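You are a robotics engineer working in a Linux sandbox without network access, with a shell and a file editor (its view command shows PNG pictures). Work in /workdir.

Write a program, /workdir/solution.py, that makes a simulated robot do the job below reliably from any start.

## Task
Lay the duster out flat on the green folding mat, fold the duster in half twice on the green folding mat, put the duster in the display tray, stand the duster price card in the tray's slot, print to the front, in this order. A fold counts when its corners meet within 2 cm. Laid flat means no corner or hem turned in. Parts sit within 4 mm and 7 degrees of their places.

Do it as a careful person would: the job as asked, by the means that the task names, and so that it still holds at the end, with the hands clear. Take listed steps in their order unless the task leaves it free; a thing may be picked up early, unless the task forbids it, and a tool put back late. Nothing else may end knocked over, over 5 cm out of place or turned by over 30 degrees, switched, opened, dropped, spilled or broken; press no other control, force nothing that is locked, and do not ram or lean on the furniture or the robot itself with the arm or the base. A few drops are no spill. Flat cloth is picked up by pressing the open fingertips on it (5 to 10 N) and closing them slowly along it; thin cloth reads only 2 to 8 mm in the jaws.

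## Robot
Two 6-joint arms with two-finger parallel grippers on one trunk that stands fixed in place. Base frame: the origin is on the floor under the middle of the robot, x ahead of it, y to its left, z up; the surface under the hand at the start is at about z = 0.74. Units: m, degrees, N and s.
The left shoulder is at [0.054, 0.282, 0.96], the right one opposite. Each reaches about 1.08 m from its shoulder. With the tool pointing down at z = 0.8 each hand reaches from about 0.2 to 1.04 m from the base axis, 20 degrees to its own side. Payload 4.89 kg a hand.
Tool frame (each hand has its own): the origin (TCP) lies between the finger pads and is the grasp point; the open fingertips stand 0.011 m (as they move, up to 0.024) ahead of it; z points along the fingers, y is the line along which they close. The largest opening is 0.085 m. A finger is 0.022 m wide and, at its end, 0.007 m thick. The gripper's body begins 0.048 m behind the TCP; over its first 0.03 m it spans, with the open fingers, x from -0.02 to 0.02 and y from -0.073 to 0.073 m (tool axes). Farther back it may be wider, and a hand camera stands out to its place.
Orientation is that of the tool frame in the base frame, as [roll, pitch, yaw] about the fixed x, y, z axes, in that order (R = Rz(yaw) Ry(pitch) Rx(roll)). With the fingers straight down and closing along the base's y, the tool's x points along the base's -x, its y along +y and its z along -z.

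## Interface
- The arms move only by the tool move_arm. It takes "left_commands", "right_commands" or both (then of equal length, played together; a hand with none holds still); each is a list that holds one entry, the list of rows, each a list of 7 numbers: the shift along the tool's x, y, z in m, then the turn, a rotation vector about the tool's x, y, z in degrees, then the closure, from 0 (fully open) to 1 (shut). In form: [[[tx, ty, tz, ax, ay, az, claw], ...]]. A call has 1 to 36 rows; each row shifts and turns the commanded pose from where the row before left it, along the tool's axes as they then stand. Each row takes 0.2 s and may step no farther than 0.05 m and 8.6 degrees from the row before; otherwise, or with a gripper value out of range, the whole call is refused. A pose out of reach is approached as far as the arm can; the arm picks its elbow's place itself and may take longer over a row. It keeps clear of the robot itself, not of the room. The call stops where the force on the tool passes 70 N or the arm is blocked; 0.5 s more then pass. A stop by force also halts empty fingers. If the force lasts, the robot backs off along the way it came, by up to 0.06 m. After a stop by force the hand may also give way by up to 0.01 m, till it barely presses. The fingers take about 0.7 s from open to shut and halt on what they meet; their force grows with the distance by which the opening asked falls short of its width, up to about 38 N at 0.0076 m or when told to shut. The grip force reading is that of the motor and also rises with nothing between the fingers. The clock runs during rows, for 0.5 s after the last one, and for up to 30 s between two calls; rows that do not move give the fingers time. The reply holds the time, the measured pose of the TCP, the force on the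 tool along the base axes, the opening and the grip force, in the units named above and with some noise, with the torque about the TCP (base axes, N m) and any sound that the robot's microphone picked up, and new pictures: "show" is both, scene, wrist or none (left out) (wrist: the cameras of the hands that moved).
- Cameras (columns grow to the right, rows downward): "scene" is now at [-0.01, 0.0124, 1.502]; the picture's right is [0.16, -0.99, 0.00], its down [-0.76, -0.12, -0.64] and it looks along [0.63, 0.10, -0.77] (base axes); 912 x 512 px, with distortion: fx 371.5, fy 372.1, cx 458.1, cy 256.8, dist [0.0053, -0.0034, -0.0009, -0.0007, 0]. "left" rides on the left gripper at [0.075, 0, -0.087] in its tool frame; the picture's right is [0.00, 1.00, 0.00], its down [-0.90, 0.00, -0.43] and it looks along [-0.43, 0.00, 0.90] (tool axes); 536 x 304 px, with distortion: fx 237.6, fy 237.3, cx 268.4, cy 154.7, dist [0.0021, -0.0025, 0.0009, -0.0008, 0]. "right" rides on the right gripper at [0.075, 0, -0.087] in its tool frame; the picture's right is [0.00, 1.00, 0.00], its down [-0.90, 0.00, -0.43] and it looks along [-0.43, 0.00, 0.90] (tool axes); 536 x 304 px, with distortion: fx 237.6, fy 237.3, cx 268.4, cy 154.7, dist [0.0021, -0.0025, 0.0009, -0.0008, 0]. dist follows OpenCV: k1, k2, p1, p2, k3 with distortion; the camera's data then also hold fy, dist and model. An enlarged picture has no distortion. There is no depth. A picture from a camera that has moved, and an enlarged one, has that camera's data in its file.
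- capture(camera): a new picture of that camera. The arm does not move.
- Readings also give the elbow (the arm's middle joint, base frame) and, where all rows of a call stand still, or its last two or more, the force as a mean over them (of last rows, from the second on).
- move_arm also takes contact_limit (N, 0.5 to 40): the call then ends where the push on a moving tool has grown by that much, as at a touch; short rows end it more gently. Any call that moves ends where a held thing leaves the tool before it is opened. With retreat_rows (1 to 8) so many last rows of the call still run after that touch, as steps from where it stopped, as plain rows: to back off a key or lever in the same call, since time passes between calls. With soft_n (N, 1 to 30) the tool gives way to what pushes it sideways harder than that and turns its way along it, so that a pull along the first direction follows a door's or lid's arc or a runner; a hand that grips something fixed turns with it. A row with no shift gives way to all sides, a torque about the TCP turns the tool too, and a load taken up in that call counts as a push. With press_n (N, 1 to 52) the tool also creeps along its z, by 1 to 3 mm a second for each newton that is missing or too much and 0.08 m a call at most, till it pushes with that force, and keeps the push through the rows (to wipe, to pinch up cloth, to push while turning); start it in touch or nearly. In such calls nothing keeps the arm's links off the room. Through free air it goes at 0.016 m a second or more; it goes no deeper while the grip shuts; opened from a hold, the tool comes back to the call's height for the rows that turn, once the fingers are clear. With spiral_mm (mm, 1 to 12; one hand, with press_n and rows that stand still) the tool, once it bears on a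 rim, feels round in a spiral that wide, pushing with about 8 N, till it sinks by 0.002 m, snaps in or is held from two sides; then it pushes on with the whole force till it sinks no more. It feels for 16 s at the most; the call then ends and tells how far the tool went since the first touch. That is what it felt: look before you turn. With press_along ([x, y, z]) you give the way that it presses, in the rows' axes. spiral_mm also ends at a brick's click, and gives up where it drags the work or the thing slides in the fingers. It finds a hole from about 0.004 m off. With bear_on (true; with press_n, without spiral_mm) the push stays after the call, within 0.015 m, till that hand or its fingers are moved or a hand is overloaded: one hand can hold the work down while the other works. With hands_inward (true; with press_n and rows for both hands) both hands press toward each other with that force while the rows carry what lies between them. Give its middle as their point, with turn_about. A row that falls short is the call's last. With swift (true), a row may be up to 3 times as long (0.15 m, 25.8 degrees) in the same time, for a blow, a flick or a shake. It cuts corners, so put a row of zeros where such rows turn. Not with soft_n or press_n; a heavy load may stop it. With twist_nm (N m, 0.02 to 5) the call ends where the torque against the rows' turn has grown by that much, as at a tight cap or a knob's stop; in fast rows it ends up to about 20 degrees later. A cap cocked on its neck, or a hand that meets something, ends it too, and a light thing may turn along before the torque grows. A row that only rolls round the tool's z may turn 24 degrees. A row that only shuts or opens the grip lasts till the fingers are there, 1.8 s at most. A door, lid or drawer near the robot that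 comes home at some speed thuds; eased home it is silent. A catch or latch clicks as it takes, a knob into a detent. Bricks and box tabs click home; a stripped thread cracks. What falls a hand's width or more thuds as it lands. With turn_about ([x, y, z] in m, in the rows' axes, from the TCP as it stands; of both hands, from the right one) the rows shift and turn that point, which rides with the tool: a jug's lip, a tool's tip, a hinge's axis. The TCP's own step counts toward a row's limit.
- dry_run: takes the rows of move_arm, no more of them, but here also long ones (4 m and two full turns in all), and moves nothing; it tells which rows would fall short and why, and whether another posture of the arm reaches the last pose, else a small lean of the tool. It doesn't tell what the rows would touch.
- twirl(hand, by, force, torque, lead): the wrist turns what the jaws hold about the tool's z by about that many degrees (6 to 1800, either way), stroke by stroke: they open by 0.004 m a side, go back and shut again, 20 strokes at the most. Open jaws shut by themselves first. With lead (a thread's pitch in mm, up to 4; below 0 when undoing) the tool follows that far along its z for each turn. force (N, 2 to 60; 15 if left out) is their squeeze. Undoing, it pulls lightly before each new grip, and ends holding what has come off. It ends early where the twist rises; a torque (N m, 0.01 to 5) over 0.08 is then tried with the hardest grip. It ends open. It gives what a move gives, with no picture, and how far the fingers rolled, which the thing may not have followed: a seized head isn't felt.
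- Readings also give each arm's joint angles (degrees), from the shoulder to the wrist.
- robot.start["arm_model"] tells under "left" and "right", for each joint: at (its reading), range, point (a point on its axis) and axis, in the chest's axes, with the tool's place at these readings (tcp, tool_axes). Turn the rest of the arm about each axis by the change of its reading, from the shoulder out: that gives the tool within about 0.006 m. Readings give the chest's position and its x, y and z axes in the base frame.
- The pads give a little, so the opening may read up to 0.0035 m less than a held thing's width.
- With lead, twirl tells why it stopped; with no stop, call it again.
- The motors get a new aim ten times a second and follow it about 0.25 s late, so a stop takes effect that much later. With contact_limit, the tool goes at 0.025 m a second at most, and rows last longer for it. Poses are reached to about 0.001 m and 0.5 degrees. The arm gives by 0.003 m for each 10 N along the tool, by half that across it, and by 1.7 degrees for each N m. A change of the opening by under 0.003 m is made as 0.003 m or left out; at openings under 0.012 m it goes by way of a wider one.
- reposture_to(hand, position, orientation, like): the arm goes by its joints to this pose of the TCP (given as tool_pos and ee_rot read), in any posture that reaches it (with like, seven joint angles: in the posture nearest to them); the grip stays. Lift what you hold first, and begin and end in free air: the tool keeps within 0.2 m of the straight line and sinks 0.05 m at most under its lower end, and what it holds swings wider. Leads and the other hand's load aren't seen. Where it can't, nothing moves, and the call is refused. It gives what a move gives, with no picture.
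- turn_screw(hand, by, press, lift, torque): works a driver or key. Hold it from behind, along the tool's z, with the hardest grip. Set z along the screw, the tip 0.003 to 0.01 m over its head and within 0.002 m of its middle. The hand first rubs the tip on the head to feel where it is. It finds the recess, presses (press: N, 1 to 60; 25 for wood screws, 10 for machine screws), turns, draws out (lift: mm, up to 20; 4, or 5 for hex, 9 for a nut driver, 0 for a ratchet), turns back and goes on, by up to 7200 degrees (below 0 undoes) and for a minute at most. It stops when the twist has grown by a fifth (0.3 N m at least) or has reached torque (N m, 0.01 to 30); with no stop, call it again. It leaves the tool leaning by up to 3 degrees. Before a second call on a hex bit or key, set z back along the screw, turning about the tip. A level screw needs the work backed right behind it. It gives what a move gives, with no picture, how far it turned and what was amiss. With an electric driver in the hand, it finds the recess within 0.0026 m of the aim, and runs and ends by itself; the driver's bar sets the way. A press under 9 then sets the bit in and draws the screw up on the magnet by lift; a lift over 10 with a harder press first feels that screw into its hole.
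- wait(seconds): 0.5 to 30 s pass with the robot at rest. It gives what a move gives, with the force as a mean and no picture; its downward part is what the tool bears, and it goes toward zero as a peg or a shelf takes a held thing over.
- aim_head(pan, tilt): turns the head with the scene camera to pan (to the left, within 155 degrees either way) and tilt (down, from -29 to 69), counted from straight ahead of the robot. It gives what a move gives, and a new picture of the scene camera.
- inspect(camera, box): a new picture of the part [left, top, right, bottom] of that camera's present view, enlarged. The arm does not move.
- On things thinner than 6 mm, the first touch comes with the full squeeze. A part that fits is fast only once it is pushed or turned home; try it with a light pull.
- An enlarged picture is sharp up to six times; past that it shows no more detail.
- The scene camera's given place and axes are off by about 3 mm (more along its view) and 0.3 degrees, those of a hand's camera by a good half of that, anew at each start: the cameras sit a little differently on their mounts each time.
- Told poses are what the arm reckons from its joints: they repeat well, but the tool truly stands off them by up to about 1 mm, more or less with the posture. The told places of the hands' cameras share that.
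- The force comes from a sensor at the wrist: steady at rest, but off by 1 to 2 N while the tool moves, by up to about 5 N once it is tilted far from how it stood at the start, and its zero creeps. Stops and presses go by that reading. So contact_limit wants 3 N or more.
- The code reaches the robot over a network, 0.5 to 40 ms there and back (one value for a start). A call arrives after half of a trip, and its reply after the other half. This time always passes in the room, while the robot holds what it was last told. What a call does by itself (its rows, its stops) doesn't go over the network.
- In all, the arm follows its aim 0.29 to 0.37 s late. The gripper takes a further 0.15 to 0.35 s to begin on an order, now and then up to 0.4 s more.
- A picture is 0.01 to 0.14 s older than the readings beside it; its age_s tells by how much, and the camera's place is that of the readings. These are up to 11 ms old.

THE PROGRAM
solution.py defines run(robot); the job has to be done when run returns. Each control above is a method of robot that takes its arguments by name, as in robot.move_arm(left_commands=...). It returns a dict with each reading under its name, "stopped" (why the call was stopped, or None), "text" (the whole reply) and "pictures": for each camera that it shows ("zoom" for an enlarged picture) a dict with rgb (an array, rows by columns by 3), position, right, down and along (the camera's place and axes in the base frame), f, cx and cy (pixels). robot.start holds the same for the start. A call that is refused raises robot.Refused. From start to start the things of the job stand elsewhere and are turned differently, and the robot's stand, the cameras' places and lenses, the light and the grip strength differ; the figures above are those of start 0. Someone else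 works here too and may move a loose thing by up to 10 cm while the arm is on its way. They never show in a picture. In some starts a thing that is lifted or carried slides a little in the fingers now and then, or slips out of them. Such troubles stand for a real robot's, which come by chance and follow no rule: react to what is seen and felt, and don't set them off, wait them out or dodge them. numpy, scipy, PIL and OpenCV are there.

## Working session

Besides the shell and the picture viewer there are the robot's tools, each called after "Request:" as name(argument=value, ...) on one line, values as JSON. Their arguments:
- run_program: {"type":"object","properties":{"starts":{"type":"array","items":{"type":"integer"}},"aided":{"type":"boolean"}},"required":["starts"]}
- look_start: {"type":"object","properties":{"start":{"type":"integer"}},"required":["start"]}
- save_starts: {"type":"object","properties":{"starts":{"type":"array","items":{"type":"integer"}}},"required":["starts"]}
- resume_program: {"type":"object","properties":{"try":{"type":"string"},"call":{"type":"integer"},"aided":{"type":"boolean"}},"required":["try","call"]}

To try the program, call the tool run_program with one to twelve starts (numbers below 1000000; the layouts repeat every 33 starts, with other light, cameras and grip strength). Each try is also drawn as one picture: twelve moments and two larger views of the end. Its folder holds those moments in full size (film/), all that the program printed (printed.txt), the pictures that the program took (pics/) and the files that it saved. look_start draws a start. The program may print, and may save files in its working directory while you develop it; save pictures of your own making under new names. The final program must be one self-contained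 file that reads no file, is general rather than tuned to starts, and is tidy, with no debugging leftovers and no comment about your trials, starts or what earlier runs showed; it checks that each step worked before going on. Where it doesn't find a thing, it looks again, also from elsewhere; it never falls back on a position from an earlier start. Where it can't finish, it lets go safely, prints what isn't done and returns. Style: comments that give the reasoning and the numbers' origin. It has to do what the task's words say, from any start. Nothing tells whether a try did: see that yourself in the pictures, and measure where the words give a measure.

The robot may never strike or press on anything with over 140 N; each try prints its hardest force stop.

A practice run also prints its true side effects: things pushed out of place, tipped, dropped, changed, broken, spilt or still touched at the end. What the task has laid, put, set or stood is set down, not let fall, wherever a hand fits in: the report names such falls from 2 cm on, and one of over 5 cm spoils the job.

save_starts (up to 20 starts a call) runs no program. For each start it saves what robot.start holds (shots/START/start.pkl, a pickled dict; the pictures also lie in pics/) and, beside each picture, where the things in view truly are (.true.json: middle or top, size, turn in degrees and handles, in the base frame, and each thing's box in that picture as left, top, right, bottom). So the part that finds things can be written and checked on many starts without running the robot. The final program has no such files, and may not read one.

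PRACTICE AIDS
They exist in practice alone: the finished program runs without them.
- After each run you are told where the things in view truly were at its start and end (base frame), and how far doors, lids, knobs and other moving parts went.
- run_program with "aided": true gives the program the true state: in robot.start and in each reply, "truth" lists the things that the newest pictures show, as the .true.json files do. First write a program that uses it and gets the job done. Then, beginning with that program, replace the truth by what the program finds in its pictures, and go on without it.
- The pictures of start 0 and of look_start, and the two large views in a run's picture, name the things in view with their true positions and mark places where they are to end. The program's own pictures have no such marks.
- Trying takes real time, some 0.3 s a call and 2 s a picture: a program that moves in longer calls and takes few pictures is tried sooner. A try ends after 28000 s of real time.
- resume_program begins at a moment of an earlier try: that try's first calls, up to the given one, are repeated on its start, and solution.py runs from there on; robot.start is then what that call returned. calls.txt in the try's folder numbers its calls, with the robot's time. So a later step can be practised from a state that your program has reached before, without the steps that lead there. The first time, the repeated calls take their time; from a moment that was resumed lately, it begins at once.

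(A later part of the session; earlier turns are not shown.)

View /workdir/view/m0.png

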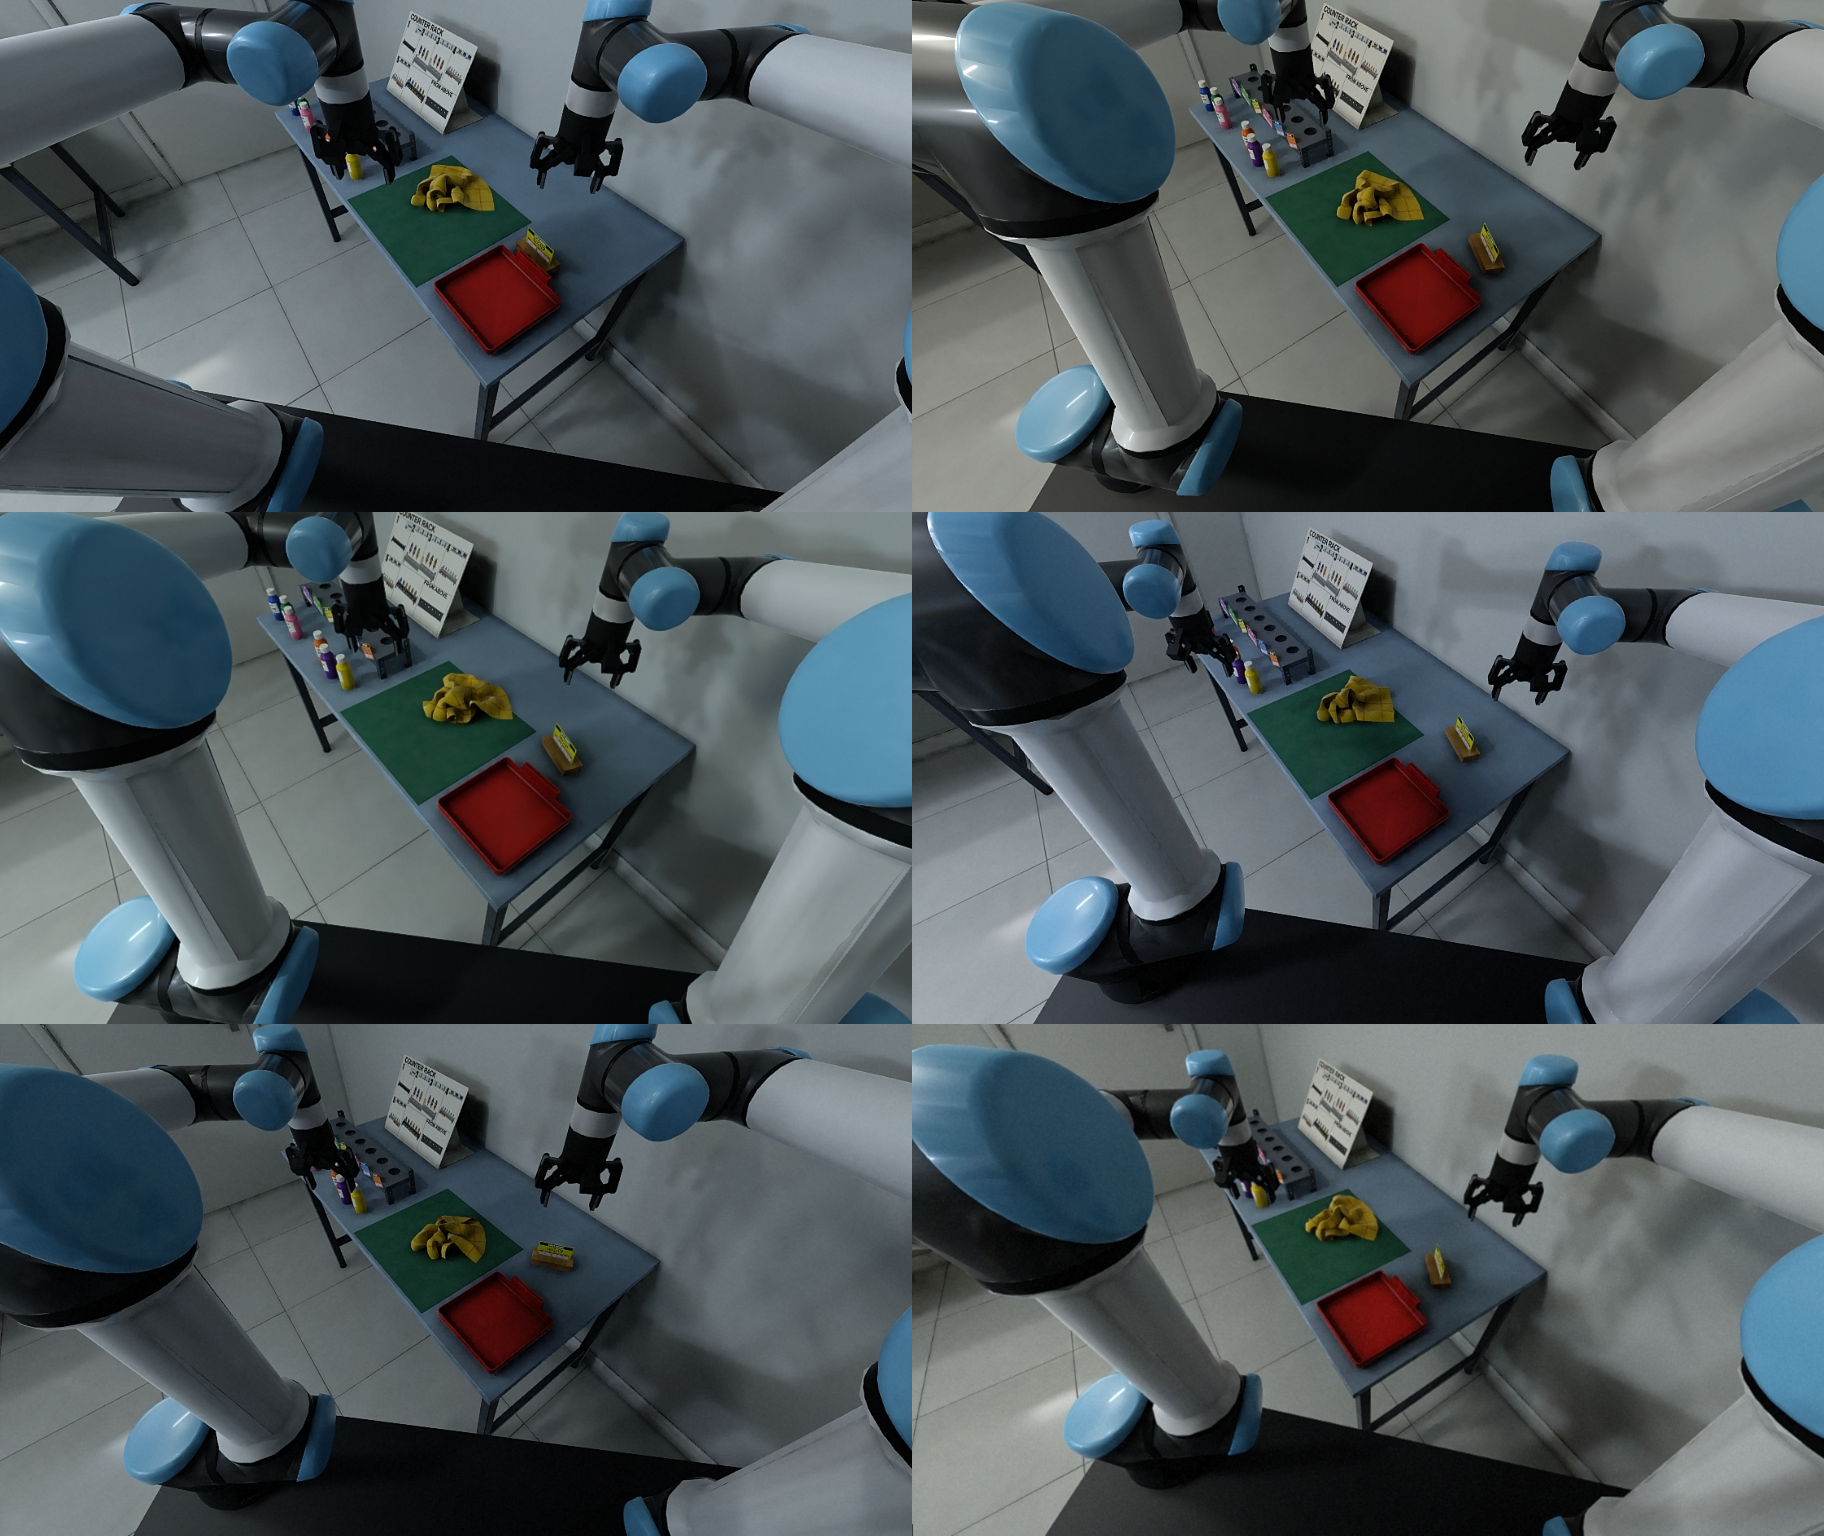

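View /workdir/view/m6.png

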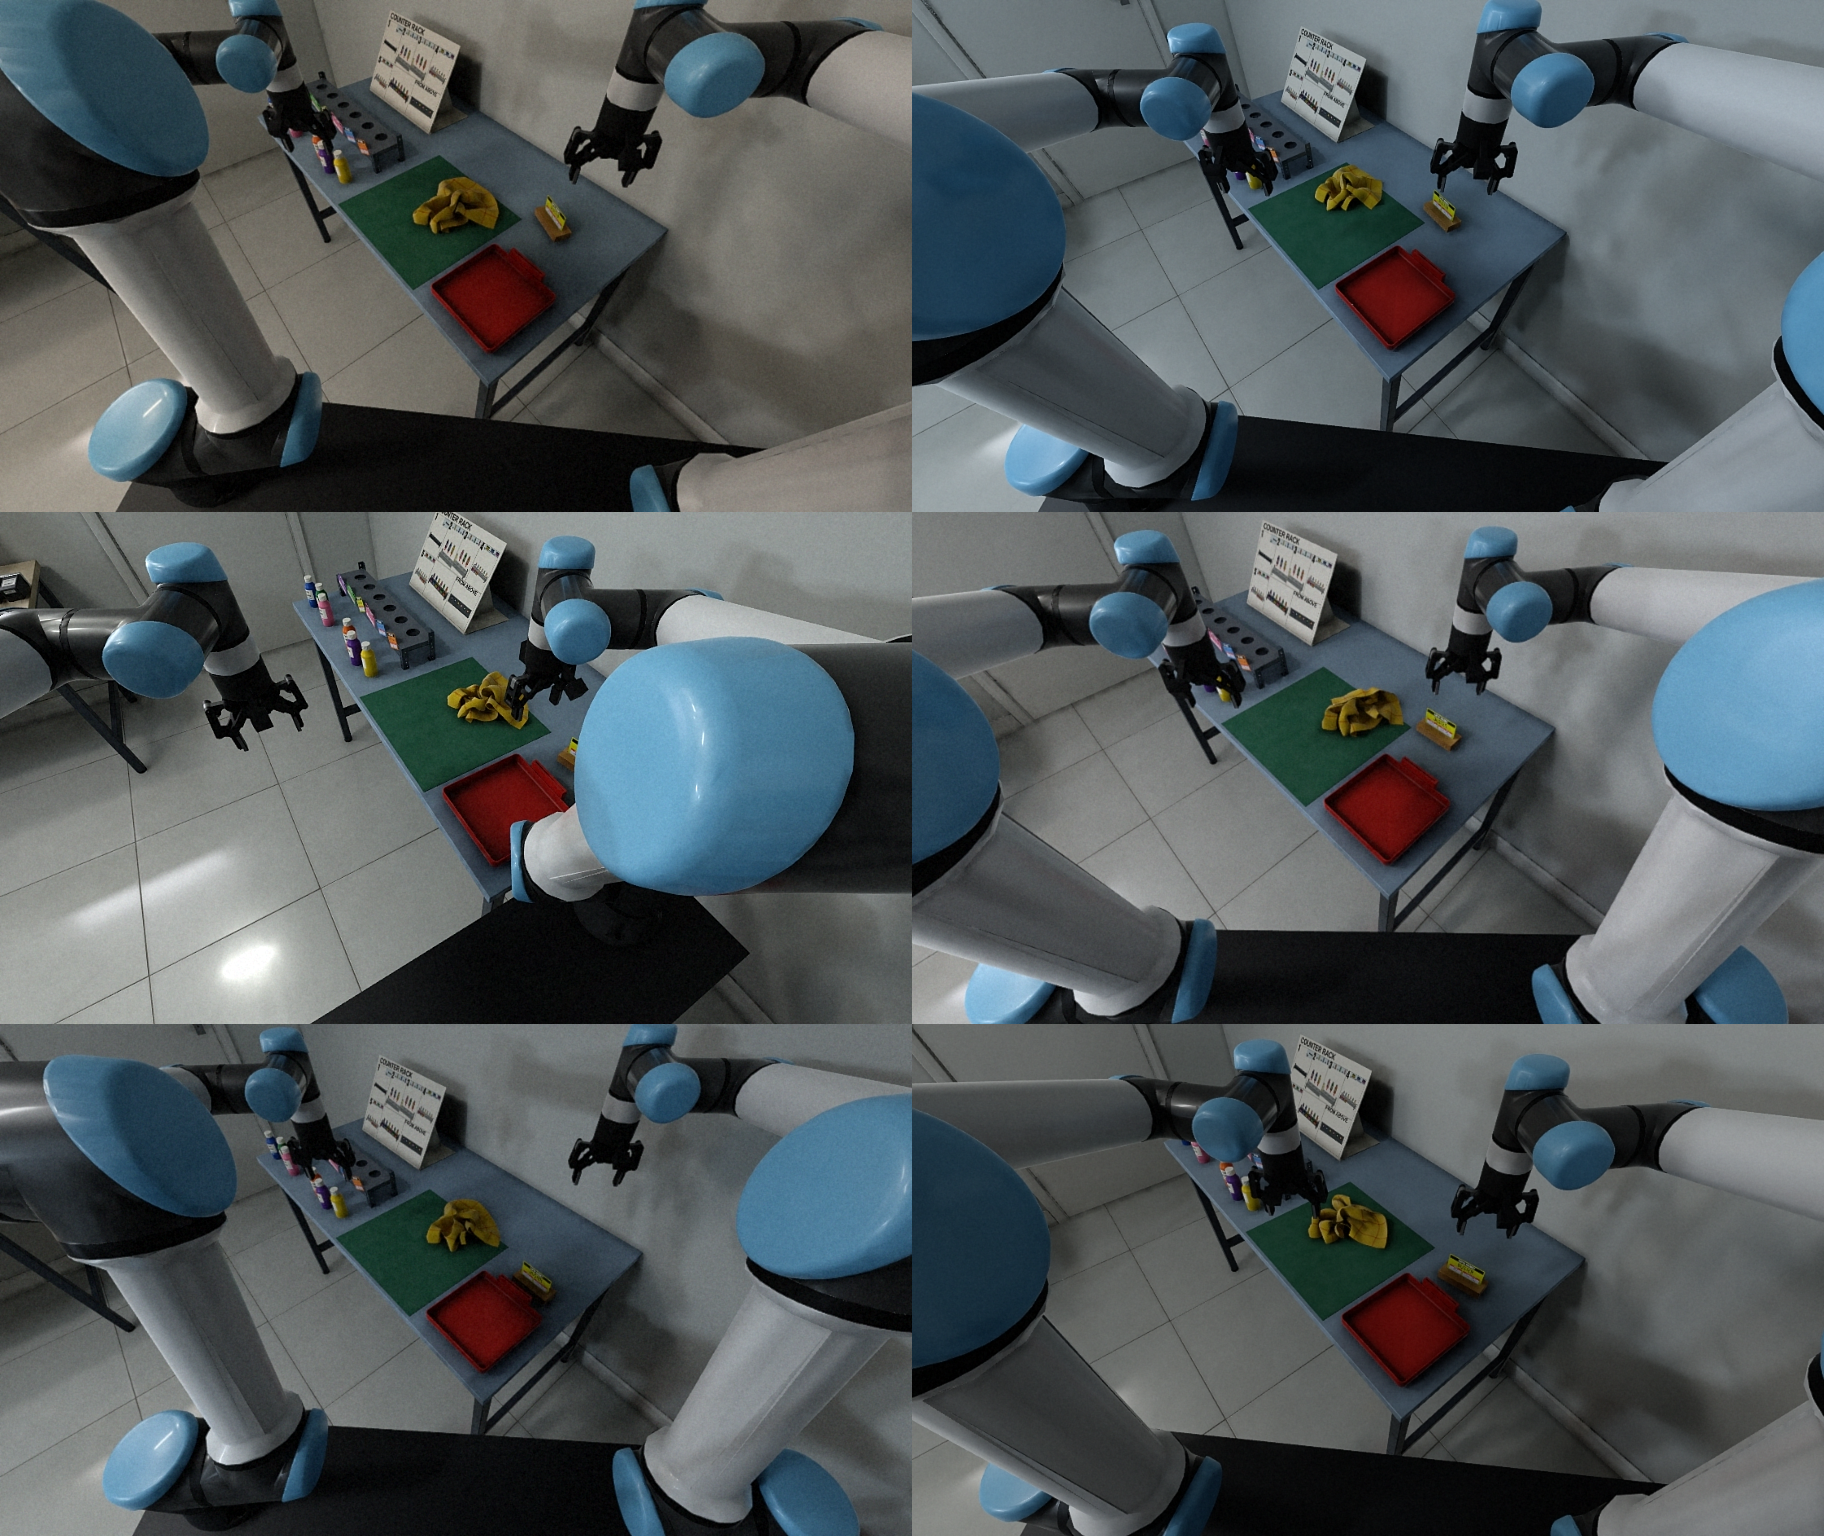

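```bash
cd /workdir; python3 - <<'E'
import json,pickle,numpy as np
for s in range(33):
    th={}
    for c in ['left','right','scene']:
        for t in json.load(open(f'shots/{s}/pics/000_{c}.true.json'))['things']: th[t['name']]=t
    m=th['green folding mat']; a=np.radians(m['yaw']); R=np.array([[np.cos(a),np.sin(a)],[-np.sin(a),np.cos(a)]])
    f=lambda p:np.round(R@(np.array(p[:2])-m['top'][:2]),3)
    print(s,m['top'][:2],m['yaw'],'dust',f(th['duster']['centre']),'tray',f(th['tray']['top']) if 'tray' in th else None,'card',f(th['duster price card']['centre']),th['duster price card']['yaw']-m['yaw'], 'bottle',f(th['travel bottle']['centre']) if 'travel bottle' in th else None)
E
```

```text
0 [0.776, 0.206] -135.0 dust [-0.049  0.069] tray [ 0.339 -0.055] card [0.304 0.112] -4.0 bottle None
1 [0.741, 0.171] -135.0 dust [0.019 0.052] tray [ 0.339 -0.055] card [0.35  0.175] -27.0 bottle [-0.36  -0.135]
2 [0.741, 0.171] -135.0 dust [-0.013  0.101] tray [ 0.339 -0.055] card [0.301 0.179] -19.0 bottle [-0.36  -0.135]
3 [0.741, 0.242] -135.0 dust [-0.033  0.091] tray [ 0.34  -0.054] card [0.294 0.252] -21.0 bottle [-0.435 -0.12 ]
4 [0.741, 0.171] -135.0 dust [0.021 0.028] tray [ 0.339 -0.055] card [0.291 0.223] 35.0 bottle [-0.36  -0.135]
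5 [0.741, 0.313] -135.0 dust [-0.042  0.068] tray [ 0.34  -0.054] card [0.315 0.203] -29.0 bottle [-0.36  -0.135]
6 [0.741, 0.171] -135.0 dust [0.042 0.062] tray [ 0.339 -0.055] card [0.27  0.243] -20.0 bottle [-0.436 -0.12 ]
7 [0.776, 0.206] -135.0 dust [-0.064  0.096] tray [ 0.339 -0.055] card [0.214 0.25 ] -9.0 bottle [-0.286 -0.12 ]
8 [0.695, -0.453] -180.0 dust [0.017 0.105] tray [ 0.34  -0.055] card [0.338 0.177] 12.0 bottle None
9 [0.741, 0.171] -135.0 dust [0.052 0.115] tray [ 0.339 -0.055] card [0.274 0.222] 1.0 bottle [-0.285 -0.12 ]
10 [0.741, 0.171] -135.0 dust [0.037 0.138] tray [ 0.339 -0.055] card [0.357 0.127] -1.0 bottle [-0.436 -0.12 ]
11 [0.741, 0.171] -135.0 dust [-0.042  0.052] tray [ 0.339 -0.055] card [0.331 0.158] 12.0 bottle [-0.285 -0.12 ]
12 [0.741, 0.171] -135.0 dust [-0.007  0.106] tray [ 0.339 -0.055] card [0.318 0.17 ] 6.0 bottle [-0.285 -0.12 ]
13 [0.776, 0.206] -135.0 dust [-0.024  0.098] tray [ 0.339 -0.055] card [0.353 0.192] -23.0 bottle [-0.361 -0.134]
14 [0.741, 0.171] -135.0 dust [-0.019  0.107] tray [ 0.339 -0.055] card [0.331 0.182] 22.0 bottle [-0.285 -0.12 ]
15 [0.745, -0.403] -180.0 dust [0.038 0.124] tray [ 0.34  -0.055] card [0.31  0.135] 337.0 bottle None
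16 [0.741, 0.242] -135.0 dust [-0.026  0.124] tray [ 0.34  -0.054] card [0.361 0.137] 4.0 bottle [-0.285 -0.12 ]
17 [0.741, 0.242] -135.0 dust [-0.032  0.056] tray [ 0.34  -0.054] card [0.301 0.246] -35.0 bottle [-0.435 -0.12 ]
18 [0.741, 0.171] -135.0 dust [-0.013  0.06 ] tray [ 0.339 -0.055] card [0.374 0.124] -2.0 bottle [-0.36  -0.135]
19 [0.741, 0.171] -135.0 dust [-0.016  0.013] tray [ 0.339 -0.055] card [0.313 0.233] -7.0 bottle [-0.285 -0.12 ]
20 [0.741, 0.242] -135.0 dust [0.004 0.04 ] tray [ 0.34  -0.054] card [0.233 0.244] -1.0 bottle [-0.36  -0.135]
21 [0.776, 0.206] -135.0 dust [0.067 0.067] tray [ 0.339 -0.055] card [0.202 0.247] -31.0 bottle [-0.436 -0.12 ]
22 [0.741, 0.242] -135.0 dust [0.008 0.054] tray [ 0.34  -0.054] card [0.372 0.132] 21.0 bottle [-0.36  -0.135]
23 [0.741, 0.171] -135.0 dust [-0.015  0.026] tray [ 0.339 -0.055] card [0.37  0.124] 2.0 bottle [-0.285 -0.12 ]
24 [0.741, 0.242] -135.0 dust [-0.051  0.055] tray [ 0.34  -0.054] card [0.276 0.226] 22.0 bottle [-0.36  -0.135]
25 [0.741, 0.171] -135.0 dust [-0.048  0.054] tray [ 0.339 -0.055] card [0.312 0.132] 10.0 bottle None
26 [0.741, 0.313] -135.0 dust [0.042 0.062] tray [ 0.34  -0.054] card [0.328 0.151] -4.0 bottle [-0.36  -0.135]
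27 [0.741, 0.171] -135.0 dust [0.039 0.052] tray [ 0.339 -0.055] card [0.293 0.141] 34.0 bottle [-0.36  -0.135]
28 [0.776, 0.206] -135.0 dust [-0.036  0.028] tray [ 0.339 -0.055] card [0.314 0.222] 9.0 bottle [-0.361 -0.134]
29 [0.741, 0.171] -135.0 dust [0.023 0.074] tray [ 0.339 -0.055] card [0.249 0.256] 18.0 bottle [-0.436 -0.12 ]
30 [0.776, 0.136] -135.0 dust [0.034 0.044] tray [ 0.34  -0.054] card [0.299 0.108] -1.0 bottle None
31 [0.776, 0.206] -135.0 dust [-0.031  0.088] tray [ 0.339 -0.055] card [0.257 0.24 ] 31.0 bottle None
32 [0.741, 0.171] -135.0 dust [-0.004  0.062] tray [ 0.339 -0.055] card [0.303 0.174] -11.0 bottle [-0.36  -0.135]
```

```bash
cd /workdir; python3 - <<'E'
import json,pickle,numpy as np
np.set_printoptions(precision=3,suppress=True,linewidth=200)
for s in range(33):
    th={}
    for c in ['left','right','scene']:
        for t in json.load(open(f'shots/{s}/pics/000_{c}.true.json'))['things']: th[t['name']]=t
    m=th['green folding mat']; a=np.radians(m['yaw']); R=np.array([[np.cos(a),np.sin(a),0],[-np.sin(a),np.cos(a),0],[0,0,1]])
    oc=(np.array(th['duster']['own_corners'])-m['top'])@R.T
    print(s,' '.join(str(o) for o in oc),np.linalg.norm(oc-np.roll(oc,1,0),axis=1))
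E
cat > lib0.py <<'E'
import numpy as np, cv2
from scipy.spatial.transform import Rotation as Rot
def down(yaw=0., tilt=0., toward=0.):
    """fingers down; yaw 0: camera on the robot's side looking ahead; the tips lean by tilt toward the heading 'toward'"""
    R=Rot.from_euler('z',yaw,degrees=True).as_matrix()@np.diag([-1.,1,-1])
    t=np.radians(toward)
    return Rot.from_rotvec(np.radians(tilt)*np.array([np.sin(t),-np.cos(t),0])).as_matrix()@R
class Bot:
    def __init__(s,robot):
        s.r=robot; s.last=robot.start; s.claw={'left':0.,'right':0.}
    def pose(s,h):
        return np.array(s.last[h+'_tool_pos'],float),Rot.from_euler('xyz',s.last[h+'_ee_rot'],degrees=True).as_matrix()
    def rows(s,h,way,step=0.045,turn=8.):
        p,R=s.pose(h); out=[]; c=s.claw[h]
        for w in way:
            q=p if w[0] is None else np.array(w[0],float); Q=R if w[1] is None else w[1]
            c1=c if len(w)<3 or w[2] is None else w[2]
            rv=Rot.from_matrix(R.T@Q).as_rotvec()
            n=max(1,int(np.ceil(np.linalg.norm(q-p)/step)),int(np.ceil(np.degrees(np.linalg.norm(rv))/turn)),w[3] if len(w)>3 else 1)
            d=(q-p)/n; dR=Rot.from_rotvec(rv/n).as_matrix()
            for i in range(n):
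                out.append([*map(float,R.T@d),*map(float,np.degrees(rv/n)),float(c+(c1-c)*(i+1)/n)]); R=R@dR
            p=q; c=c1
        s.claw[h]=c
        return out
    def go(s,h,*way,step=0.045,turn=8.,**kw):
        rows=s.rows(h,way,step,turn)
        for i in range(0,len(rows),36):
            s.last=s.r.move_arm(**{h+'_commands':[rows[i:i+36]]},**kw)
            if s.last['stopped']: print('stopped',s.last['stopped']); break
        return s.last
    def say(s,h,tag=''):
        l=s.last; print(tag,'t',l['t'],l[h+'_tool_pos'],l[h+'_ee_rot'],'F',l[h+'_contact_force'],'w',l[h+'_grip_width'],l[h+'_grasp_force'],l['stopped'])
def pix(pic,P):
    d=np.array(P,float)-pic['position']; z=d@pic['along']
    return np.stack([pic['cx']+pic['f']*(d@pic['right'])/z,pic['cy']+pic.get('fy',pic['f'])*(d@pic['down'])/z],-1)
def truth(rep):
    t=rep['truth']
    if isinstance(t,dict): t=t['things']
    return {x['name']:x for x in t}
E
cat > solution.py <<'E'
import time
from lib0 import *
def run(robot):
    b=Bot(robot)
    print(robot.start['truth'])
    T=truth(robot.start)
    c=np.array(T['duster']['centre'])
    x0,y0,x1,y1=T['duster']['box']
    t=time.time()
    z=robot.inspect(camera='scene',box=[x0-30,y0-20,x1+30,y1+20]); print(time.time()-t,z['text'],{k:(v if k!='rgb' else v.shape) for k,v in z['pictures']['zoom'].items()}, z.keys())
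    x0,y0,x1,y1=T['display tray']['box']
    z=robot.inspect(camera='scene',box=[x0-10,y0-30,x1+30,y1+10])
    t=time.time()
    r=b.go('left',([c[0]-0.08,c[1],0.95],down(0)),show='wrist'); print(time.time()-t,r['text'])
    z=robot.inspect(camera='left',box=[130,20,400,240]); print({k:(v if k!='rgb' else v.shape) for k,v in z['pictures']['zoom'].items()})
    r=b.go('left',([c[0]-0.02,c[1],0.95],down(0,25,180)),show='wrist'); print(r['text'])
    z=robot.inspect(camera='left',box=[0,0,536,304]); print({k:(v if k!='rgb' else v.shape) for k,v in z['pictures']['zoom'].items()})
    c=np.array(T['display tray']['centre'])
    r=b.go('right',([c[0]+0.02,c[1]-0.02,0.93],down(-45)),show='wrist'); print(r['text'])
    z=robot.inspect(camera='right',box=[130,20,400,240])
    r=b.go('right',([c[0]+0.07,c[1]-0.07,0.93],down(45)),show='wrist'); print(r['text'])
    z=robot.inspect(camera='right',box=[130,20,400,240])
    print(robot.dry_run(right_commands=[[[-0.5,0.3,0,0,0,0,0]]])['text'])
E
```

```text
0 [-0.095 -0.002  0.001] [0.018 0.011 0.001] [0.099 0.137 0.001] [-0.183  0.124  0.001] [0.153 0.114 0.15  0.282]
1 [-0.03  -0.016  0.001] [ 0.088 -0.004  0.001] [0.156 0.134 0.001] [-0.105  0.105  0.001] [0.143 0.119 0.153 0.263]
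2 [-0.075  0.033  0.001] [0.041 0.038 0.001] [0.126 0.174 0.001] [-0.118  0.153  0.001] [0.128 0.116 0.16  0.245]
3 [-0.076  0.022  0.001] [0.028 0.057 0.001] [0.105 0.156 0.001] [-0.134  0.169  0.001] [0.158 0.109 0.126 0.239]
4 [-0.04  -0.025  0.002] [ 0.093 -0.032  0.017] [0.152 0.037 0.001] [-0.014  0.059  0.03 ] [0.093 0.133 0.093 0.17 ]
5 [-0.095  0.001  0.001] [0.019 0.005 0.001] [0.095 0.12  0.001] [-0.147  0.13   0.001] [0.139 0.115 0.138 0.243]
6 [-0.014 -0.013  0.001] [ 0.105 -0.004  0.001] [0.175 0.103 0.001] [-0.028  0.136  0.001] [0.149 0.119 0.128 0.206]
7 [-0.122  0.045  0.001] [0.009 0.037 0.005] [0.051 0.105 0.001] [-0.169  0.182  0.001] [0.145 0.132 0.079 0.233]
8 [-0.059  0.061  0.001] [0.059 0.026 0.001] [0.148 0.127 0.001] [-0.077  0.197  0.   ] [0.137 0.123 0.135 0.236]
9 [0.005 0.049 0.001] [0.117 0.052 0.001] [0.177 0.184 0.001] [0.009 0.069 0.044] [0.048 0.112 0.144 0.208]
10 [-0.004  0.065  0.001] [0.119 0.085 0.026] [0.177 0.168 0.001] [-0.039  0.214 -0.001] [0.153 0.127 0.105 0.221]
11 [-0.09  -0.015  0.001] [ 0.012 -0.005  0.036] [0.115 0.076 0.007] [-0.119  0.124  0.001] [0.142 0.108 0.134 0.238]
12 [-0.075  0.061  0.001] [0.039 0.03  0.001] [0.141 0.137 0.001] [-0.127  0.19   0.001] [0.139 0.118 0.148 0.274]
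13 [-0.093  0.046  0.001] [0.013 0.008 0.017] [0.135 0.074 0.001] [-0.092  0.235 -0.001] [0.189 0.113 0.14  0.278]
14 [-0.07   0.022  0.001] [0.035 0.036 0.011] [ 0.113  0.218 -0.001] [-0.144  0.141  0.005] [0.14  0.106 0.198 0.268]
15 [-0.023  0.05   0.001] [0.098 0.061 0.001] [0.176 0.18  0.001] [-0.092  0.206  0.   ] [0.171 0.121 0.142 0.269]
16 [-0.086  0.078  0.004] [0.026 0.052 0.001] [0.118 0.138 0.001] [-0.138  0.223 -0.001] [0.154 0.115 0.126 0.27 ]
17 [-0.097 -0.032  0.001] [ 0.041 -0.011  0.012] [0.103 0.093 0.001] [-0.115  0.124  0.001] [0.157 0.14  0.122 0.221]
18 [-0.095 -0.014  0.001] [0.06  0.001 0.001] [0.106 0.078 0.001] [-0.111  0.136  0.001] [0.151 0.156 0.09  0.225]
19 [-0.074 -0.052  0.001] [ 0.042 -0.051  0.001] [0.116 0.025 0.001] [-0.122  0.113  0.001] [0.172 0.116 0.106 0.253]
20 [-0.071 -0.029  0.001] [ 0.065 -0.03   0.027] [0.111 0.045 0.001] [-0.098  0.148  0.001] [0.179 0.139 0.091 0.233]
21 [ 0.007 -0.     0.001] [ 0.119 -0.003  0.001] [ 0.227  0.08  -0.001] [0.001 0.153 0.025] [0.155 0.112 0.136 0.238]
22 [-0.047 -0.014  0.001] [ 0.088 -0.001  0.013] [0.146 0.091 0.001] [-0.103  0.11   0.001] [0.136 0.135 0.11  0.25 ]
23 [-0.086 -0.033  0.001] [ 0.03  -0.052  0.001] [0.117 0.026 0.001] [-0.075  0.049  0.036] [0.09  0.118 0.117 0.196]
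24 [-0.105 -0.011  0.001] [0.024 0.01  0.025] [0.086 0.059 0.001] [-0.139  0.134  0.001] [0.149 0.133 0.082 0.237]
25 [-0.116 -0.016  0.001] [0.037 0.001 0.001] [0.075 0.086 0.001] [-0.142  0.134  0.001] [0.151 0.154 0.093 0.222]
26 [-0.023 -0.006  0.001] [0.124 0.023 0.001] [0.157 0.085 0.001] [-0.067  0.149  0.001] [0.161 0.15  0.07  0.233]
27 [-0.026 -0.005  0.001] [ 0.091 -0.028  0.001] [0.169 0.066 0.001] [-0.04   0.163  0.001] [0.169 0.12  0.121 0.231]
28 [-0.098 -0.047  0.001] [ 0.019 -0.032  0.001] [0.103 0.12  0.001] [-0.161  0.075  0.001] [0.137 0.118 0.174 0.268]
29 [-0.024 -0.007  0.001] [0.086 0.045 0.012] [0.148 0.144 0.001] [-0.089  0.102  0.001] [0.127 0.123 0.116 0.241]
30 [-0.016 -0.029  0.001] [ 0.093 -0.026  0.001] [0.135 0.12  0.001] [-0.013  0.042  0.032] [0.077 0.109 0.152 0.17 ]
31 [-0.095  0.007  0.003] [0.058 0.045 0.001] [0.075 0.078 0.02 ] [-0.139  0.156  0.001] [0.156 0.157 0.041 0.229]
32 [-0.048 -0.008  0.001] [0.061 0.003 0.001] [0.132 0.126 0.028] [-0.098  0.107  0.001] [0.126 0.109 0.144 0.231]
```

Request:
run_program(starts=[1], aided=true)

```text
start 1: the program crashed; ended at 0 s after 0 calls; force stops 0; side effects: none; picture: runs/003_start1/film.png
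truly, at the start (base frame, m): duster middle [0.764, 0.121, 0.76], its own corners [[0.751, 0.203, 0.743], [0.676, 0.111, 0.743], [0.725, -0.034, 0.743], [0.89, 0.171, 0.743]], 40% lying open; green folding mat top [0.741, 0.171, 0.742], turned -135.0 degrees; tray top [0.462, -0.03, 0.744], turned -135.0 degrees; duster price card middle [0.617, -0.2, 0.782], turned -162.0 degrees; card stand middle [0.618, -0.201, 0.752], turned -162.0 degrees; travel bottle middle [0.858, 0.457, 0.793], turned -163.0 degrees; display tray middle [0.466, -0.035, 0.765], turned -135.0 degrees; price ticket middle [0.946, 0.412, 0.808], turned -135.0 degrees; travel bottle middle [0.9, 0.521, 0.793], turned -150.0 degrees
truly, at the end (base frame, m): duster middle [0.764, 0.121, 0.76], its own corners [[0.751, 0.203, 0.743], [0.676, 0.111, 0.743], [0.725, -0.034, 0.743], [0.89, 0.171, 0.743]], 40% lying open; green folding mat top [0.741, 0.171, 0.742], turned -135.0 degrees; tray top [0.462, -0.03, 0.744], turned -135.0 degrees; duster price card middle [0.617, -0.2, 0.782], turned -162.0 degrees; card stand middle [0.618, -0.201, 0.752], turned -162.0 degrees; travel bottle middle [0.858, 0.457, 0.793], turned -163.0 degrees; display tray middle [0.466, -0.035, 0.765], turned -135.0 degrees; price ticket middle [0.946, 0.412, 0.808], turned -135.0 degrees; travel bottle middle [0.9, 0.521, 0.793], turned -150.0 degrees
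Traceback (most recent call last):
  File "solution.py", line 2, in <module>
    from lib0 import *
ModuleNotFoundError: No module named 'lib0'
```

```bash
cd /workdir; mv lib0.py dev/; grep -v "from lib0" solution.py > dev/e1.py; cat dev/lib0.py dev/e1.py > solution.py
```

```text
(no output)
```

Request:
run_program(starts=[1], aided=true)

```text
start 1: the program crashed; ended at 0 s after 0 calls; force stops 0; side effects: none; picture: runs/004_start1/film.png
truly, at the start (base frame, m): duster middle [0.764, 0.121, 0.76], its own corners [[0.751, 0.203, 0.743], [0.676, 0.111, 0.743], [0.725, -0.034, 0.743], [0.89, 0.171, 0.743]], 40% lying open; green folding mat top [0.741, 0.171, 0.742], turned -135.0 degrees; tray top [0.462, -0.03, 0.744], turned -135.0 degrees; duster price card middle [0.617, -0.2, 0.782], turned -162.0 degrees; card stand middle [0.618, -0.201, 0.752], turned -162.0 degrees; travel bottle middle [0.858, 0.457, 0.793], turned -163.0 degrees; display tray middle [0.466, -0.035, 0.765], turned -135.0 degrees; price ticket middle [0.946, 0.412, 0.808], turned -135.0 degrees; travel bottle middle [0.9, 0.521, 0.793], turned -150.0 degrees
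truly, at the end (base frame, m): duster middle [0.764, 0.121, 0.76], its own corners [[0.751, 0.203, 0.743], [0.676, 0.111, 0.743], [0.725, -0.034, 0.743], [0.89, 0.171, 0.743]], 40% lying open; green folding mat top [0.741, 0.171, 0.742], turned -135.0 degrees; tray top [0.462, -0.03, 0.744], turned -135.0 degrees; duster price card middle [0.617, -0.2, 0.782], turned -162.0 degrees; card stand middle [0.618, -0.201, 0.752], turned -162.0 degrees; travel bottle middle [0.858, 0.457, 0.793], turned -163.0 degrees; display tray middle [0.466, -0.035, 0.765], turned -135.0 degrees; price ticket middle [0.946, 0.412, 0.808], turned -135.0 degrees; travel bottle middle [0.9, 0.521, 0.793], turned -150.0 degrees
[{'name': 'duster', 'centre': [0.764, 0.121, 0.76], 'corners': [[0.725, -0.034, 0.743], [0.851, 0.022, 0.743], [0.898, 0.168, 0.758], [0.698, 0.216, 0.749]], 'top_z': 0.809, 'own_corners': [[0.751, 0.203, 0.743], [0.676, 0.111, 0.743], [0.725, -0.034, 0.743], [0.89, 0.171, 0.743]], 'lies_open': 0.4}, {'name': 'green folding mat', 'top': [0.741, 0.171, 0.742], 'size': [0.4, 0.39], 'yaw': -135.0}, {'name': 'tray', 'top': [0.462, -0.03, 0.744], 'size': [0.214, 0.214], 'yaw': -135.0}, {'name': 'duster price card', 'centre': [0.617, -0.2, 0.782], 'size': [0.098, 0.001, 0.072], 'yaw': -162.0, 'tilt': 2, 'foot_top_z': [0.746, 0.818]}, {'name': 'card stand', 'centre': [0.618, -0.201, 0.752], 'size': [0.12, 0.05, 0.024], 'yaw': -162.0, 'tilt': 0, 'foot_top_z': [0.74, 0.764]}, {'name': 'travel bottle', 'centre': [0.858, 0.457, 0.793], 'size': [0.04, 0.04, 0.107], 'yaw': -163.0, 'tilt': 0, 'foot_top_z': [0.74, 0.847]}, {'name': 'display tray', 'centre': [0.466, -0.035, 0.765], 'size': [0.22, 0.232, 0.05], 'yaw': -135.0, 'tilt': 0, 'foot_top_z': [0.74, 0.79]}, {'name': 'price ticket',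 'centre': [0.946, 0.412, 0.808], 'size': [0.066, 0.048, 0.001], 'yaw': -135.0, 'tilt': 90, 'foot_top_z': [0.773, 0.843]}, {'name': 'travel bottle', 'centre': [0.9, 0.521, 0.793], 'size': [0.04, 0.04, 0.107], 'yaw': -150.0, 'tilt': 0, 'foot_top_z': [0.74, 0.847]}]
Traceback (most recent call last):
  File "solution.py", line 47, in run
    x0,y0,x1,y1=T['duster']['box']
                ~~~~~~~~~~~^^^^^^^
KeyError: 'box'
```

```bash
cd /workdir; ls -R runs | tail -50
```

```text
runs/003_start1/film:
00_0s.png
01_0s.png
02_0s.png
03_0s.png
04_0s.png
05_0s.png
06_0s.png
07_0s.png
08_0s.png
09_0s.png
10_0s.png
11_0s.png

runs/003_start1/pics:
000_left.json
000_left.png
000_right.json
000_right.png
000_scene.json
000_scene.png

runs/004_start1:
film
film.png
pics
printed.txt
solution.py

runs/004_start1/film:
00_0s.png
01_0s.png
02_0s.png
03_0s.png
04_0s.png
05_0s.png
06_0s.png
07_0s.png
08_0s.png
09_0s.png
10_0s.png
11_0s.png

runs/004_start1/pics:
000_left.json
000_left.png
000_right.json
000_right.png
000_scene.json
000_scene.png
```

```bash
cd /workdir; python3 - <<'E'
s=open('dev/e1.py').read()
s=s.replace("    print(robot.start['truth'])\n","")
s=s.replace("x0,y0,x1,y1=T['duster']['box']","x0,y0,x1,y1=bx(T['duster']['centre'],45,30)")
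s=s.replace("x0,y0,x1,y1=T['display tray']['box']","x0,y0,x1,y1=bx(T['display tray']['centre'],60,50)")
s=s.replace("    b=Bot(robot)\n","    b=Bot(robot)\n    def bx(p,a,c):\n        u,v=map(int,pix(robot.start['pictures']['scene'],p)); return u-a,v-c,u+a,v+c\n")
open('dev/e1.py','w').write(s)
E
cat dev/lib0.py dev/e1.py > solution.py
```

```text
(no output)
```

Request:
run_program(starts=[1], aided=true)

```text
start 1: the program ran to its end; ended at 9 s after 11 calls; force stops 0; side effects: none; picture: runs/005_start1/film.png
truly, at the start (base frame, m): duster middle [0.764, 0.121, 0.76], its own corners [[0.751, 0.203, 0.743], [0.676, 0.111, 0.743], [0.725, -0.034, 0.743], [0.89, 0.171, 0.743]], 40% lying open; green folding mat top [0.741, 0.171, 0.742], turned -135.0 degrees; tray top [0.462, -0.03, 0.744], turned -135.0 degrees; duster price card middle [0.617, -0.2, 0.782], turned -162.0 degrees; card stand middle [0.618, -0.201, 0.752], turned -162.0 degrees; travel bottle middle [0.858, 0.457, 0.793], turned -163.0 degrees; display tray middle [0.466, -0.035, 0.765], turned -135.0 degrees; price ticket middle [0.946, 0.412, 0.808], turned -135.0 degrees; travel bottle middle [0.9, 0.521, 0.793], turned -150.0 degrees
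truly, at the end (base frame, m): duster middle [0.764, 0.121, 0.76], its own corners [[0.751, 0.203, 0.743], [0.676, 0.111, 0.743], [0.725, -0.034, 0.743], [0.89, 0.171, 0.743]], 40% lying open; green folding mat top [0.741, 0.171, 0.742], turned -135.0 degrees; tray top [0.462, -0.03, 0.744], turned -135.0 degrees; duster price card middle [0.617, -0.2, 0.782], turned -162.0 degrees; display tray middle [0.466, -0.035, 0.765], turned -135.0 degrees; card stand middle [0.618, -0.201, 0.752], turned -162.0 degrees; travel bottle middle [0.858, 0.457, 0.793], turned -163.0 degrees
t_tool_pos: [0.6183, -0.2588, 1.0529]
right_ee_rot: [-180.0, 0.1, -180.0]
right_contact_force: [-0.6, 0.1, -0.2]
right_torque: [-0.02, -0.08, -0.01]
right_grip_width: 0.0852
right_grasp_force: 0.0
right_joint angles: [2.8, 11.1, 0.0, 91.0, 102.2, 90.0, 2.8]
right_elbow: [0.1409, -0.4089, 1.3771]
left joints allow a turn about the tool's z of: [180.0, -160.0]
chest position: [-0.0, 0.0001, 0.9601]
chest axes: [[1.0, 0.0, -0.0001], [0.0, 1.0, 0.0001], [0.0001, -0.0001, 1.0]]
head pan, tilt: [8.5, 52.3]
{'position': array([0.713 , 0.1212, 1.0611]), 'right': array([-2.e-04,  1.e+00, -3.e-03]), 'down': array([1.00e+00, 2.00e-04, 1.03e-02]), 'along': array([ 0.0103, -0.003 , -1.    ]), 'f': 236.4, 'cx': 267.4, 'cy': 155.6, 'age_s': 0.025, 'rgb': (306, 536, 3)}
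t: 5.6
left_tool_pos: [0.7438, 0.122, 0.95]
left_ee_rot: [-179.9, -25.1, 180.0]
left_contact_force: [0.6, 0.3, 0.5]
left_torque: [0.0, 0.04, 0.02]
left_grip_width: 0.0852
left_grasp_force: 0.0
left_joint angles: [11.6, 54.8, 0.0, 34.3, 64.5, 85.0, 10.5]
left_elbow: [0.3989, 0.3439, 1.205]
right_tool_pos: [0.4858, -0.0548, 0.9307]
right_ee_rot: [-179.8, 0.0, 135.1]
right_contact_force: [-0.1, 0.0, -0.7]
right_torque: [0.01, -0.03, 0.0]
right_grip_width: 0.0852
right_grasp_force: 0.2
right_joint angles: [26.8, 14.6, 0.0, 105.7, 120.2, 90.0, 71.7]
right_elbow: [0.1529, -0.365, 1.371]
right joints allow a turn about the tool's z of: [100.0, -240.0]
chest position: [-0.0001, 0.0002, 0.9601]
chest axes: [[1.0, 0.0, 0.0], [0.0, 1.0, 0.0], [0.0, 0.0, 1.0]]
head pan, tilt: [8.5, 52.3]
t: 8.8
left_tool_pos: [0.7439, 0.1219, 0.95]
left_ee_rot: [-179.9, -25.1, 180.0]
left_contact_force: [1.2, 0.2, 0.4]
left_torque: [0.01, 0.12, 0.02]
left_grip_width: 0.0852
left_grasp_force: 0.1
left_joint angles: [11.6, 54.8, 0.0, 34.3, 64.5, 85.0, 10.5]
left_elbow: [0.399, 0.343, 1.205]
right_tool_pos: [0.536, -0.105, 0.9292]
right_ee_rot: [179.7, 0.1, -135.2]
right_contact_force: [-0.4, 0.5, 0.1]
right_torque: [-0.09, -0.06, 0.0]
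right_grip_width: 0.0852
right_grasp_force: 0.1
right_joint angles: [19.8, 15.9, 0.0, 104.3, 120.1, 89.7, -25.0]
right_elbow: [0.167, -0.3739, 1.3688]
right joints allow a turn about the tool's z of: [200.0, -150.0]
chest position: [-0.0001, 0.0001, 0.9601]
chest axes: [[1.0, 0.0, 0.0], [0.0, 1.0, 0.0], [0.0, 0.0, 1.0]]
head pan, tilt: [8.5, 52.3]
right hand would fall short: row 1 (row 1: the arm would meet the other arm; short by 0.249 m and 0.0 degrees; no clear posture reaches the last pose from here)
```

```bash
cd /workdir; ls -R runs/005* | tail -50
```

```text
runs/005_start1:
calls.txt
film
film.png
pics
printed.txt
solution.py

runs/005_start1/film:
00_0s.png
01_0s.png
02_0s.png
03_6s.png
04_6s.png
05_6s.png
06_6s.png
07_6s.png
08_6s.png
09_9s.png
10_9s.png
11_9s.png

runs/005_start1/pics:
000_left.json
000_left.png
000_right.json
000_right.png
000_scene.json
000_scene.png
001_zoom.json
001_zoom.png
002_zoom.json
002_zoom.png
003_left.json
003_left.png
004_zoom.json
004_zoom.png
005_left.json
005_left.png
006_zoom.json
006_zoom.png
007_right.json
007_right.png
009_zoom.json
009_zoom.png
010_right.json
010_right.png
011_zoom.json
011_zoom.png
```

```bash
cd /workdir; head -c 2500 runs/005_start1/printed.txt; cat runs/005_start1/calls.txt | cut -c1-200; cat runs/005_start1/pics/001_zoom.json; cat > dev/mont.py <<'E'
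import sys,cv2,numpy as np,os
def mont(ims,cols,out=None,names=None,w=None):
    if w: ims=[cv2.resize(i,(w,int(i.shape[0]*w/i.shape[1])),interpolation=cv2.INTER_AREA if w<i.shape[1] else cv2.INTER_CUBIC) for i in ims]
    H=max(i.shape[0] for i in ims);W=max(i.shape[1] for i in ims)
    rows=(len(ims)+cols-1)//cols
    M=np.zeros((rows*H,cols*W,3),np.uint8)
    for k,i in enumerate(ims):
        y,x=k//cols*H,k%cols*W
        M[y:y+i.shape[0],x:x+i.shape[1]]=i if i.ndim==3 else i[...,None]
        if names: cv2.putText(M,names[k],(x+3,y+14),0,0.5,(255,255,255),1)
    if out: cv2.imwrite(out,M)
    return M
if __name__=='__main__':
    out,cols,w=sys.argv[1],int(sys.argv[2]),int(sys.argv[3]); fs=sys.argv[4:]
    mont([cv2.imread(f) for f in fs],cols,'/workdir/view/'+out+'.png',[os.path.basename(f)[:-4] for f in fs],w or None)
E
python3 dev/mont.py a 2 0 runs/005_start1/pics/00[1-9]*.png runs/005_start1/pics/01*.png
```

```text
2.414309024810791 5.16 times; it has an f, cx and cy of its own {'position': array([-0.0121,  0.0111,  1.499 ]), 'right': array([ 0.1485, -0.9889,  0.    ]), 'down': array([-0.7827, -0.1176, -0.6112]), 'along': array([ 0.6044,  0.0908, -0.7915]), 'f': 1857.2, 'cx': 445.9, 'cy': 553.9, 'age_s': 0.042, 'rgb': (514, 912, 3)} dict_keys(['stopped', 'text', '5.16 times; it has an f, cx and cy of its own', 'truth', 'pictures'])
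3.2903850078582764 t: 1.9
left_tool_pos: [0.6838, 0.1199, 0.9504]
left_ee_rot: [179.9, 0.0, 179.8]
left_contact_force: [0.4, 0.0, -0.2]
left_torque: [0.0, 0.05, 0.0]
left_grip_width: 0.0852
left_grasp_force: 0.0
left_joint angles: [14.5, 29.9, 0.0, 80.4, 110.3, 90.1, 14.4]
left_elbow: [0.263, 0.3599, 1.3288]
right_tool_pos: [0.6182, -0.2588, 1.0528]
right_ee_rot: [-180.0, 0.0, -180.0]
right_contact_force: [0.1, 0.0, -0.3]
right_torque: [0.0, 0.0, 0.0]
right_grip_width: 0.0852
right_grasp_force: 0.1
right_joint angles: [2.8, 11.1, 0.0, 91.0, 102.1, 90.0, 2.8]
right_elbow: [0.1409, -0.4089, 1.3771]
left joints allow a turn about the tool's z of: [190.0, -160.0]
chest position: [-0.0001, -0.0, 0.9601]
chest axes: [[1.0, -0.0001, -0.0001], [0.0001, 1.0, 0.0001], [0.0001, -0.0001, 1.0]]
head pan, tilt: [8.5, 52.3]
{'position': array([0.6091, 0.1197, 1.0379]), 'right': array([0.0034, 1.    , 0.001 ]), 'down': array([ 0.9021, -0.0035,  0.4316]), 'along': array([ 4.316e-01, -6.000e-04, -9.021e-01]), 'f': 329.9, 'cx': 272.3, 'cy': 187.7, 'age_s': 0.02, 'rgb': (306, 536, 3)}
t: 3.5
left_tool_pos: [0.7439, 0.1217, 0.9502]
left_ee_rot: [-179.9, -24.9, 179.9]
left_contact_force: [0.6, 0.6, 0.5]
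left_torque: [-0.05, 0.05, 0.05]
left_grip_width: 0.0852
left_grasp_force: 0.1
left_joint angles: [11.6, 54.7, 0.0, 34.6, 64.8, 85.0, 10.5]
left_elbow: [0.398, 0.343, 1.206]
right_tool_pos: [0.6183, -0.2588, 1.0529]
right_ee_rot: [-180.0, 0.1, -180.0]
right_contact_force: [-0.6, 0.1, -0.2]
right_torque: [-0.02, -0.08, -0.01]
right_grip_width: 0.0852
right_grasp_force: 0.0
right_joint angles: [2.8, 11.1, 0.0, 91.0, 102.2, 90.0, 2.8]
right_elbow: [0.1409, -0.4089, 1.3771]
left joints allow a turn about the tool's z of: [180.0, -160.0]
chest position: [-0.0, 0.0001, 0.9601]
chest axes: [[1.0, 0.0, -0.0001], [0.0, 1.0, 0.0001], [0.0001, -0.0001, 1.0]]
head pan, tilt: [8.5, 52.3]
{'position': array([0.713 , 0.1212, 1.0611]), 'right': array([-2.e-04,  1.e+00, -3.e-03]), 'down': array([1.00e+00, 2.00e-04, 1.03e-02]), 'along': array([ 0.0103, -0.003 , -1.    ]), 'f': 231 0.1 s inspect
2 0.1 s inspect
3 1.9 s move_arm
4 1.9 s inspect
5 3.5 s move_arm
6 3.5 s inspect
7 5.6 s move_arm
8 5.7 s inspect
9 8.8 s move_arm
10 8.8 s inspect
11 8.9 s dry_run
{"position": [-0.0121, 0.0111, 1.499], "right": [0.1485, -0.9889, 0.0], "down": [-0.7827, -0.1176, -0.6112], "along": [0.6044, 0.0908, -0.7915], "f": 1857.2, "cx": 445.9, "cy": 553.9, "age_s": 0.042}
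```

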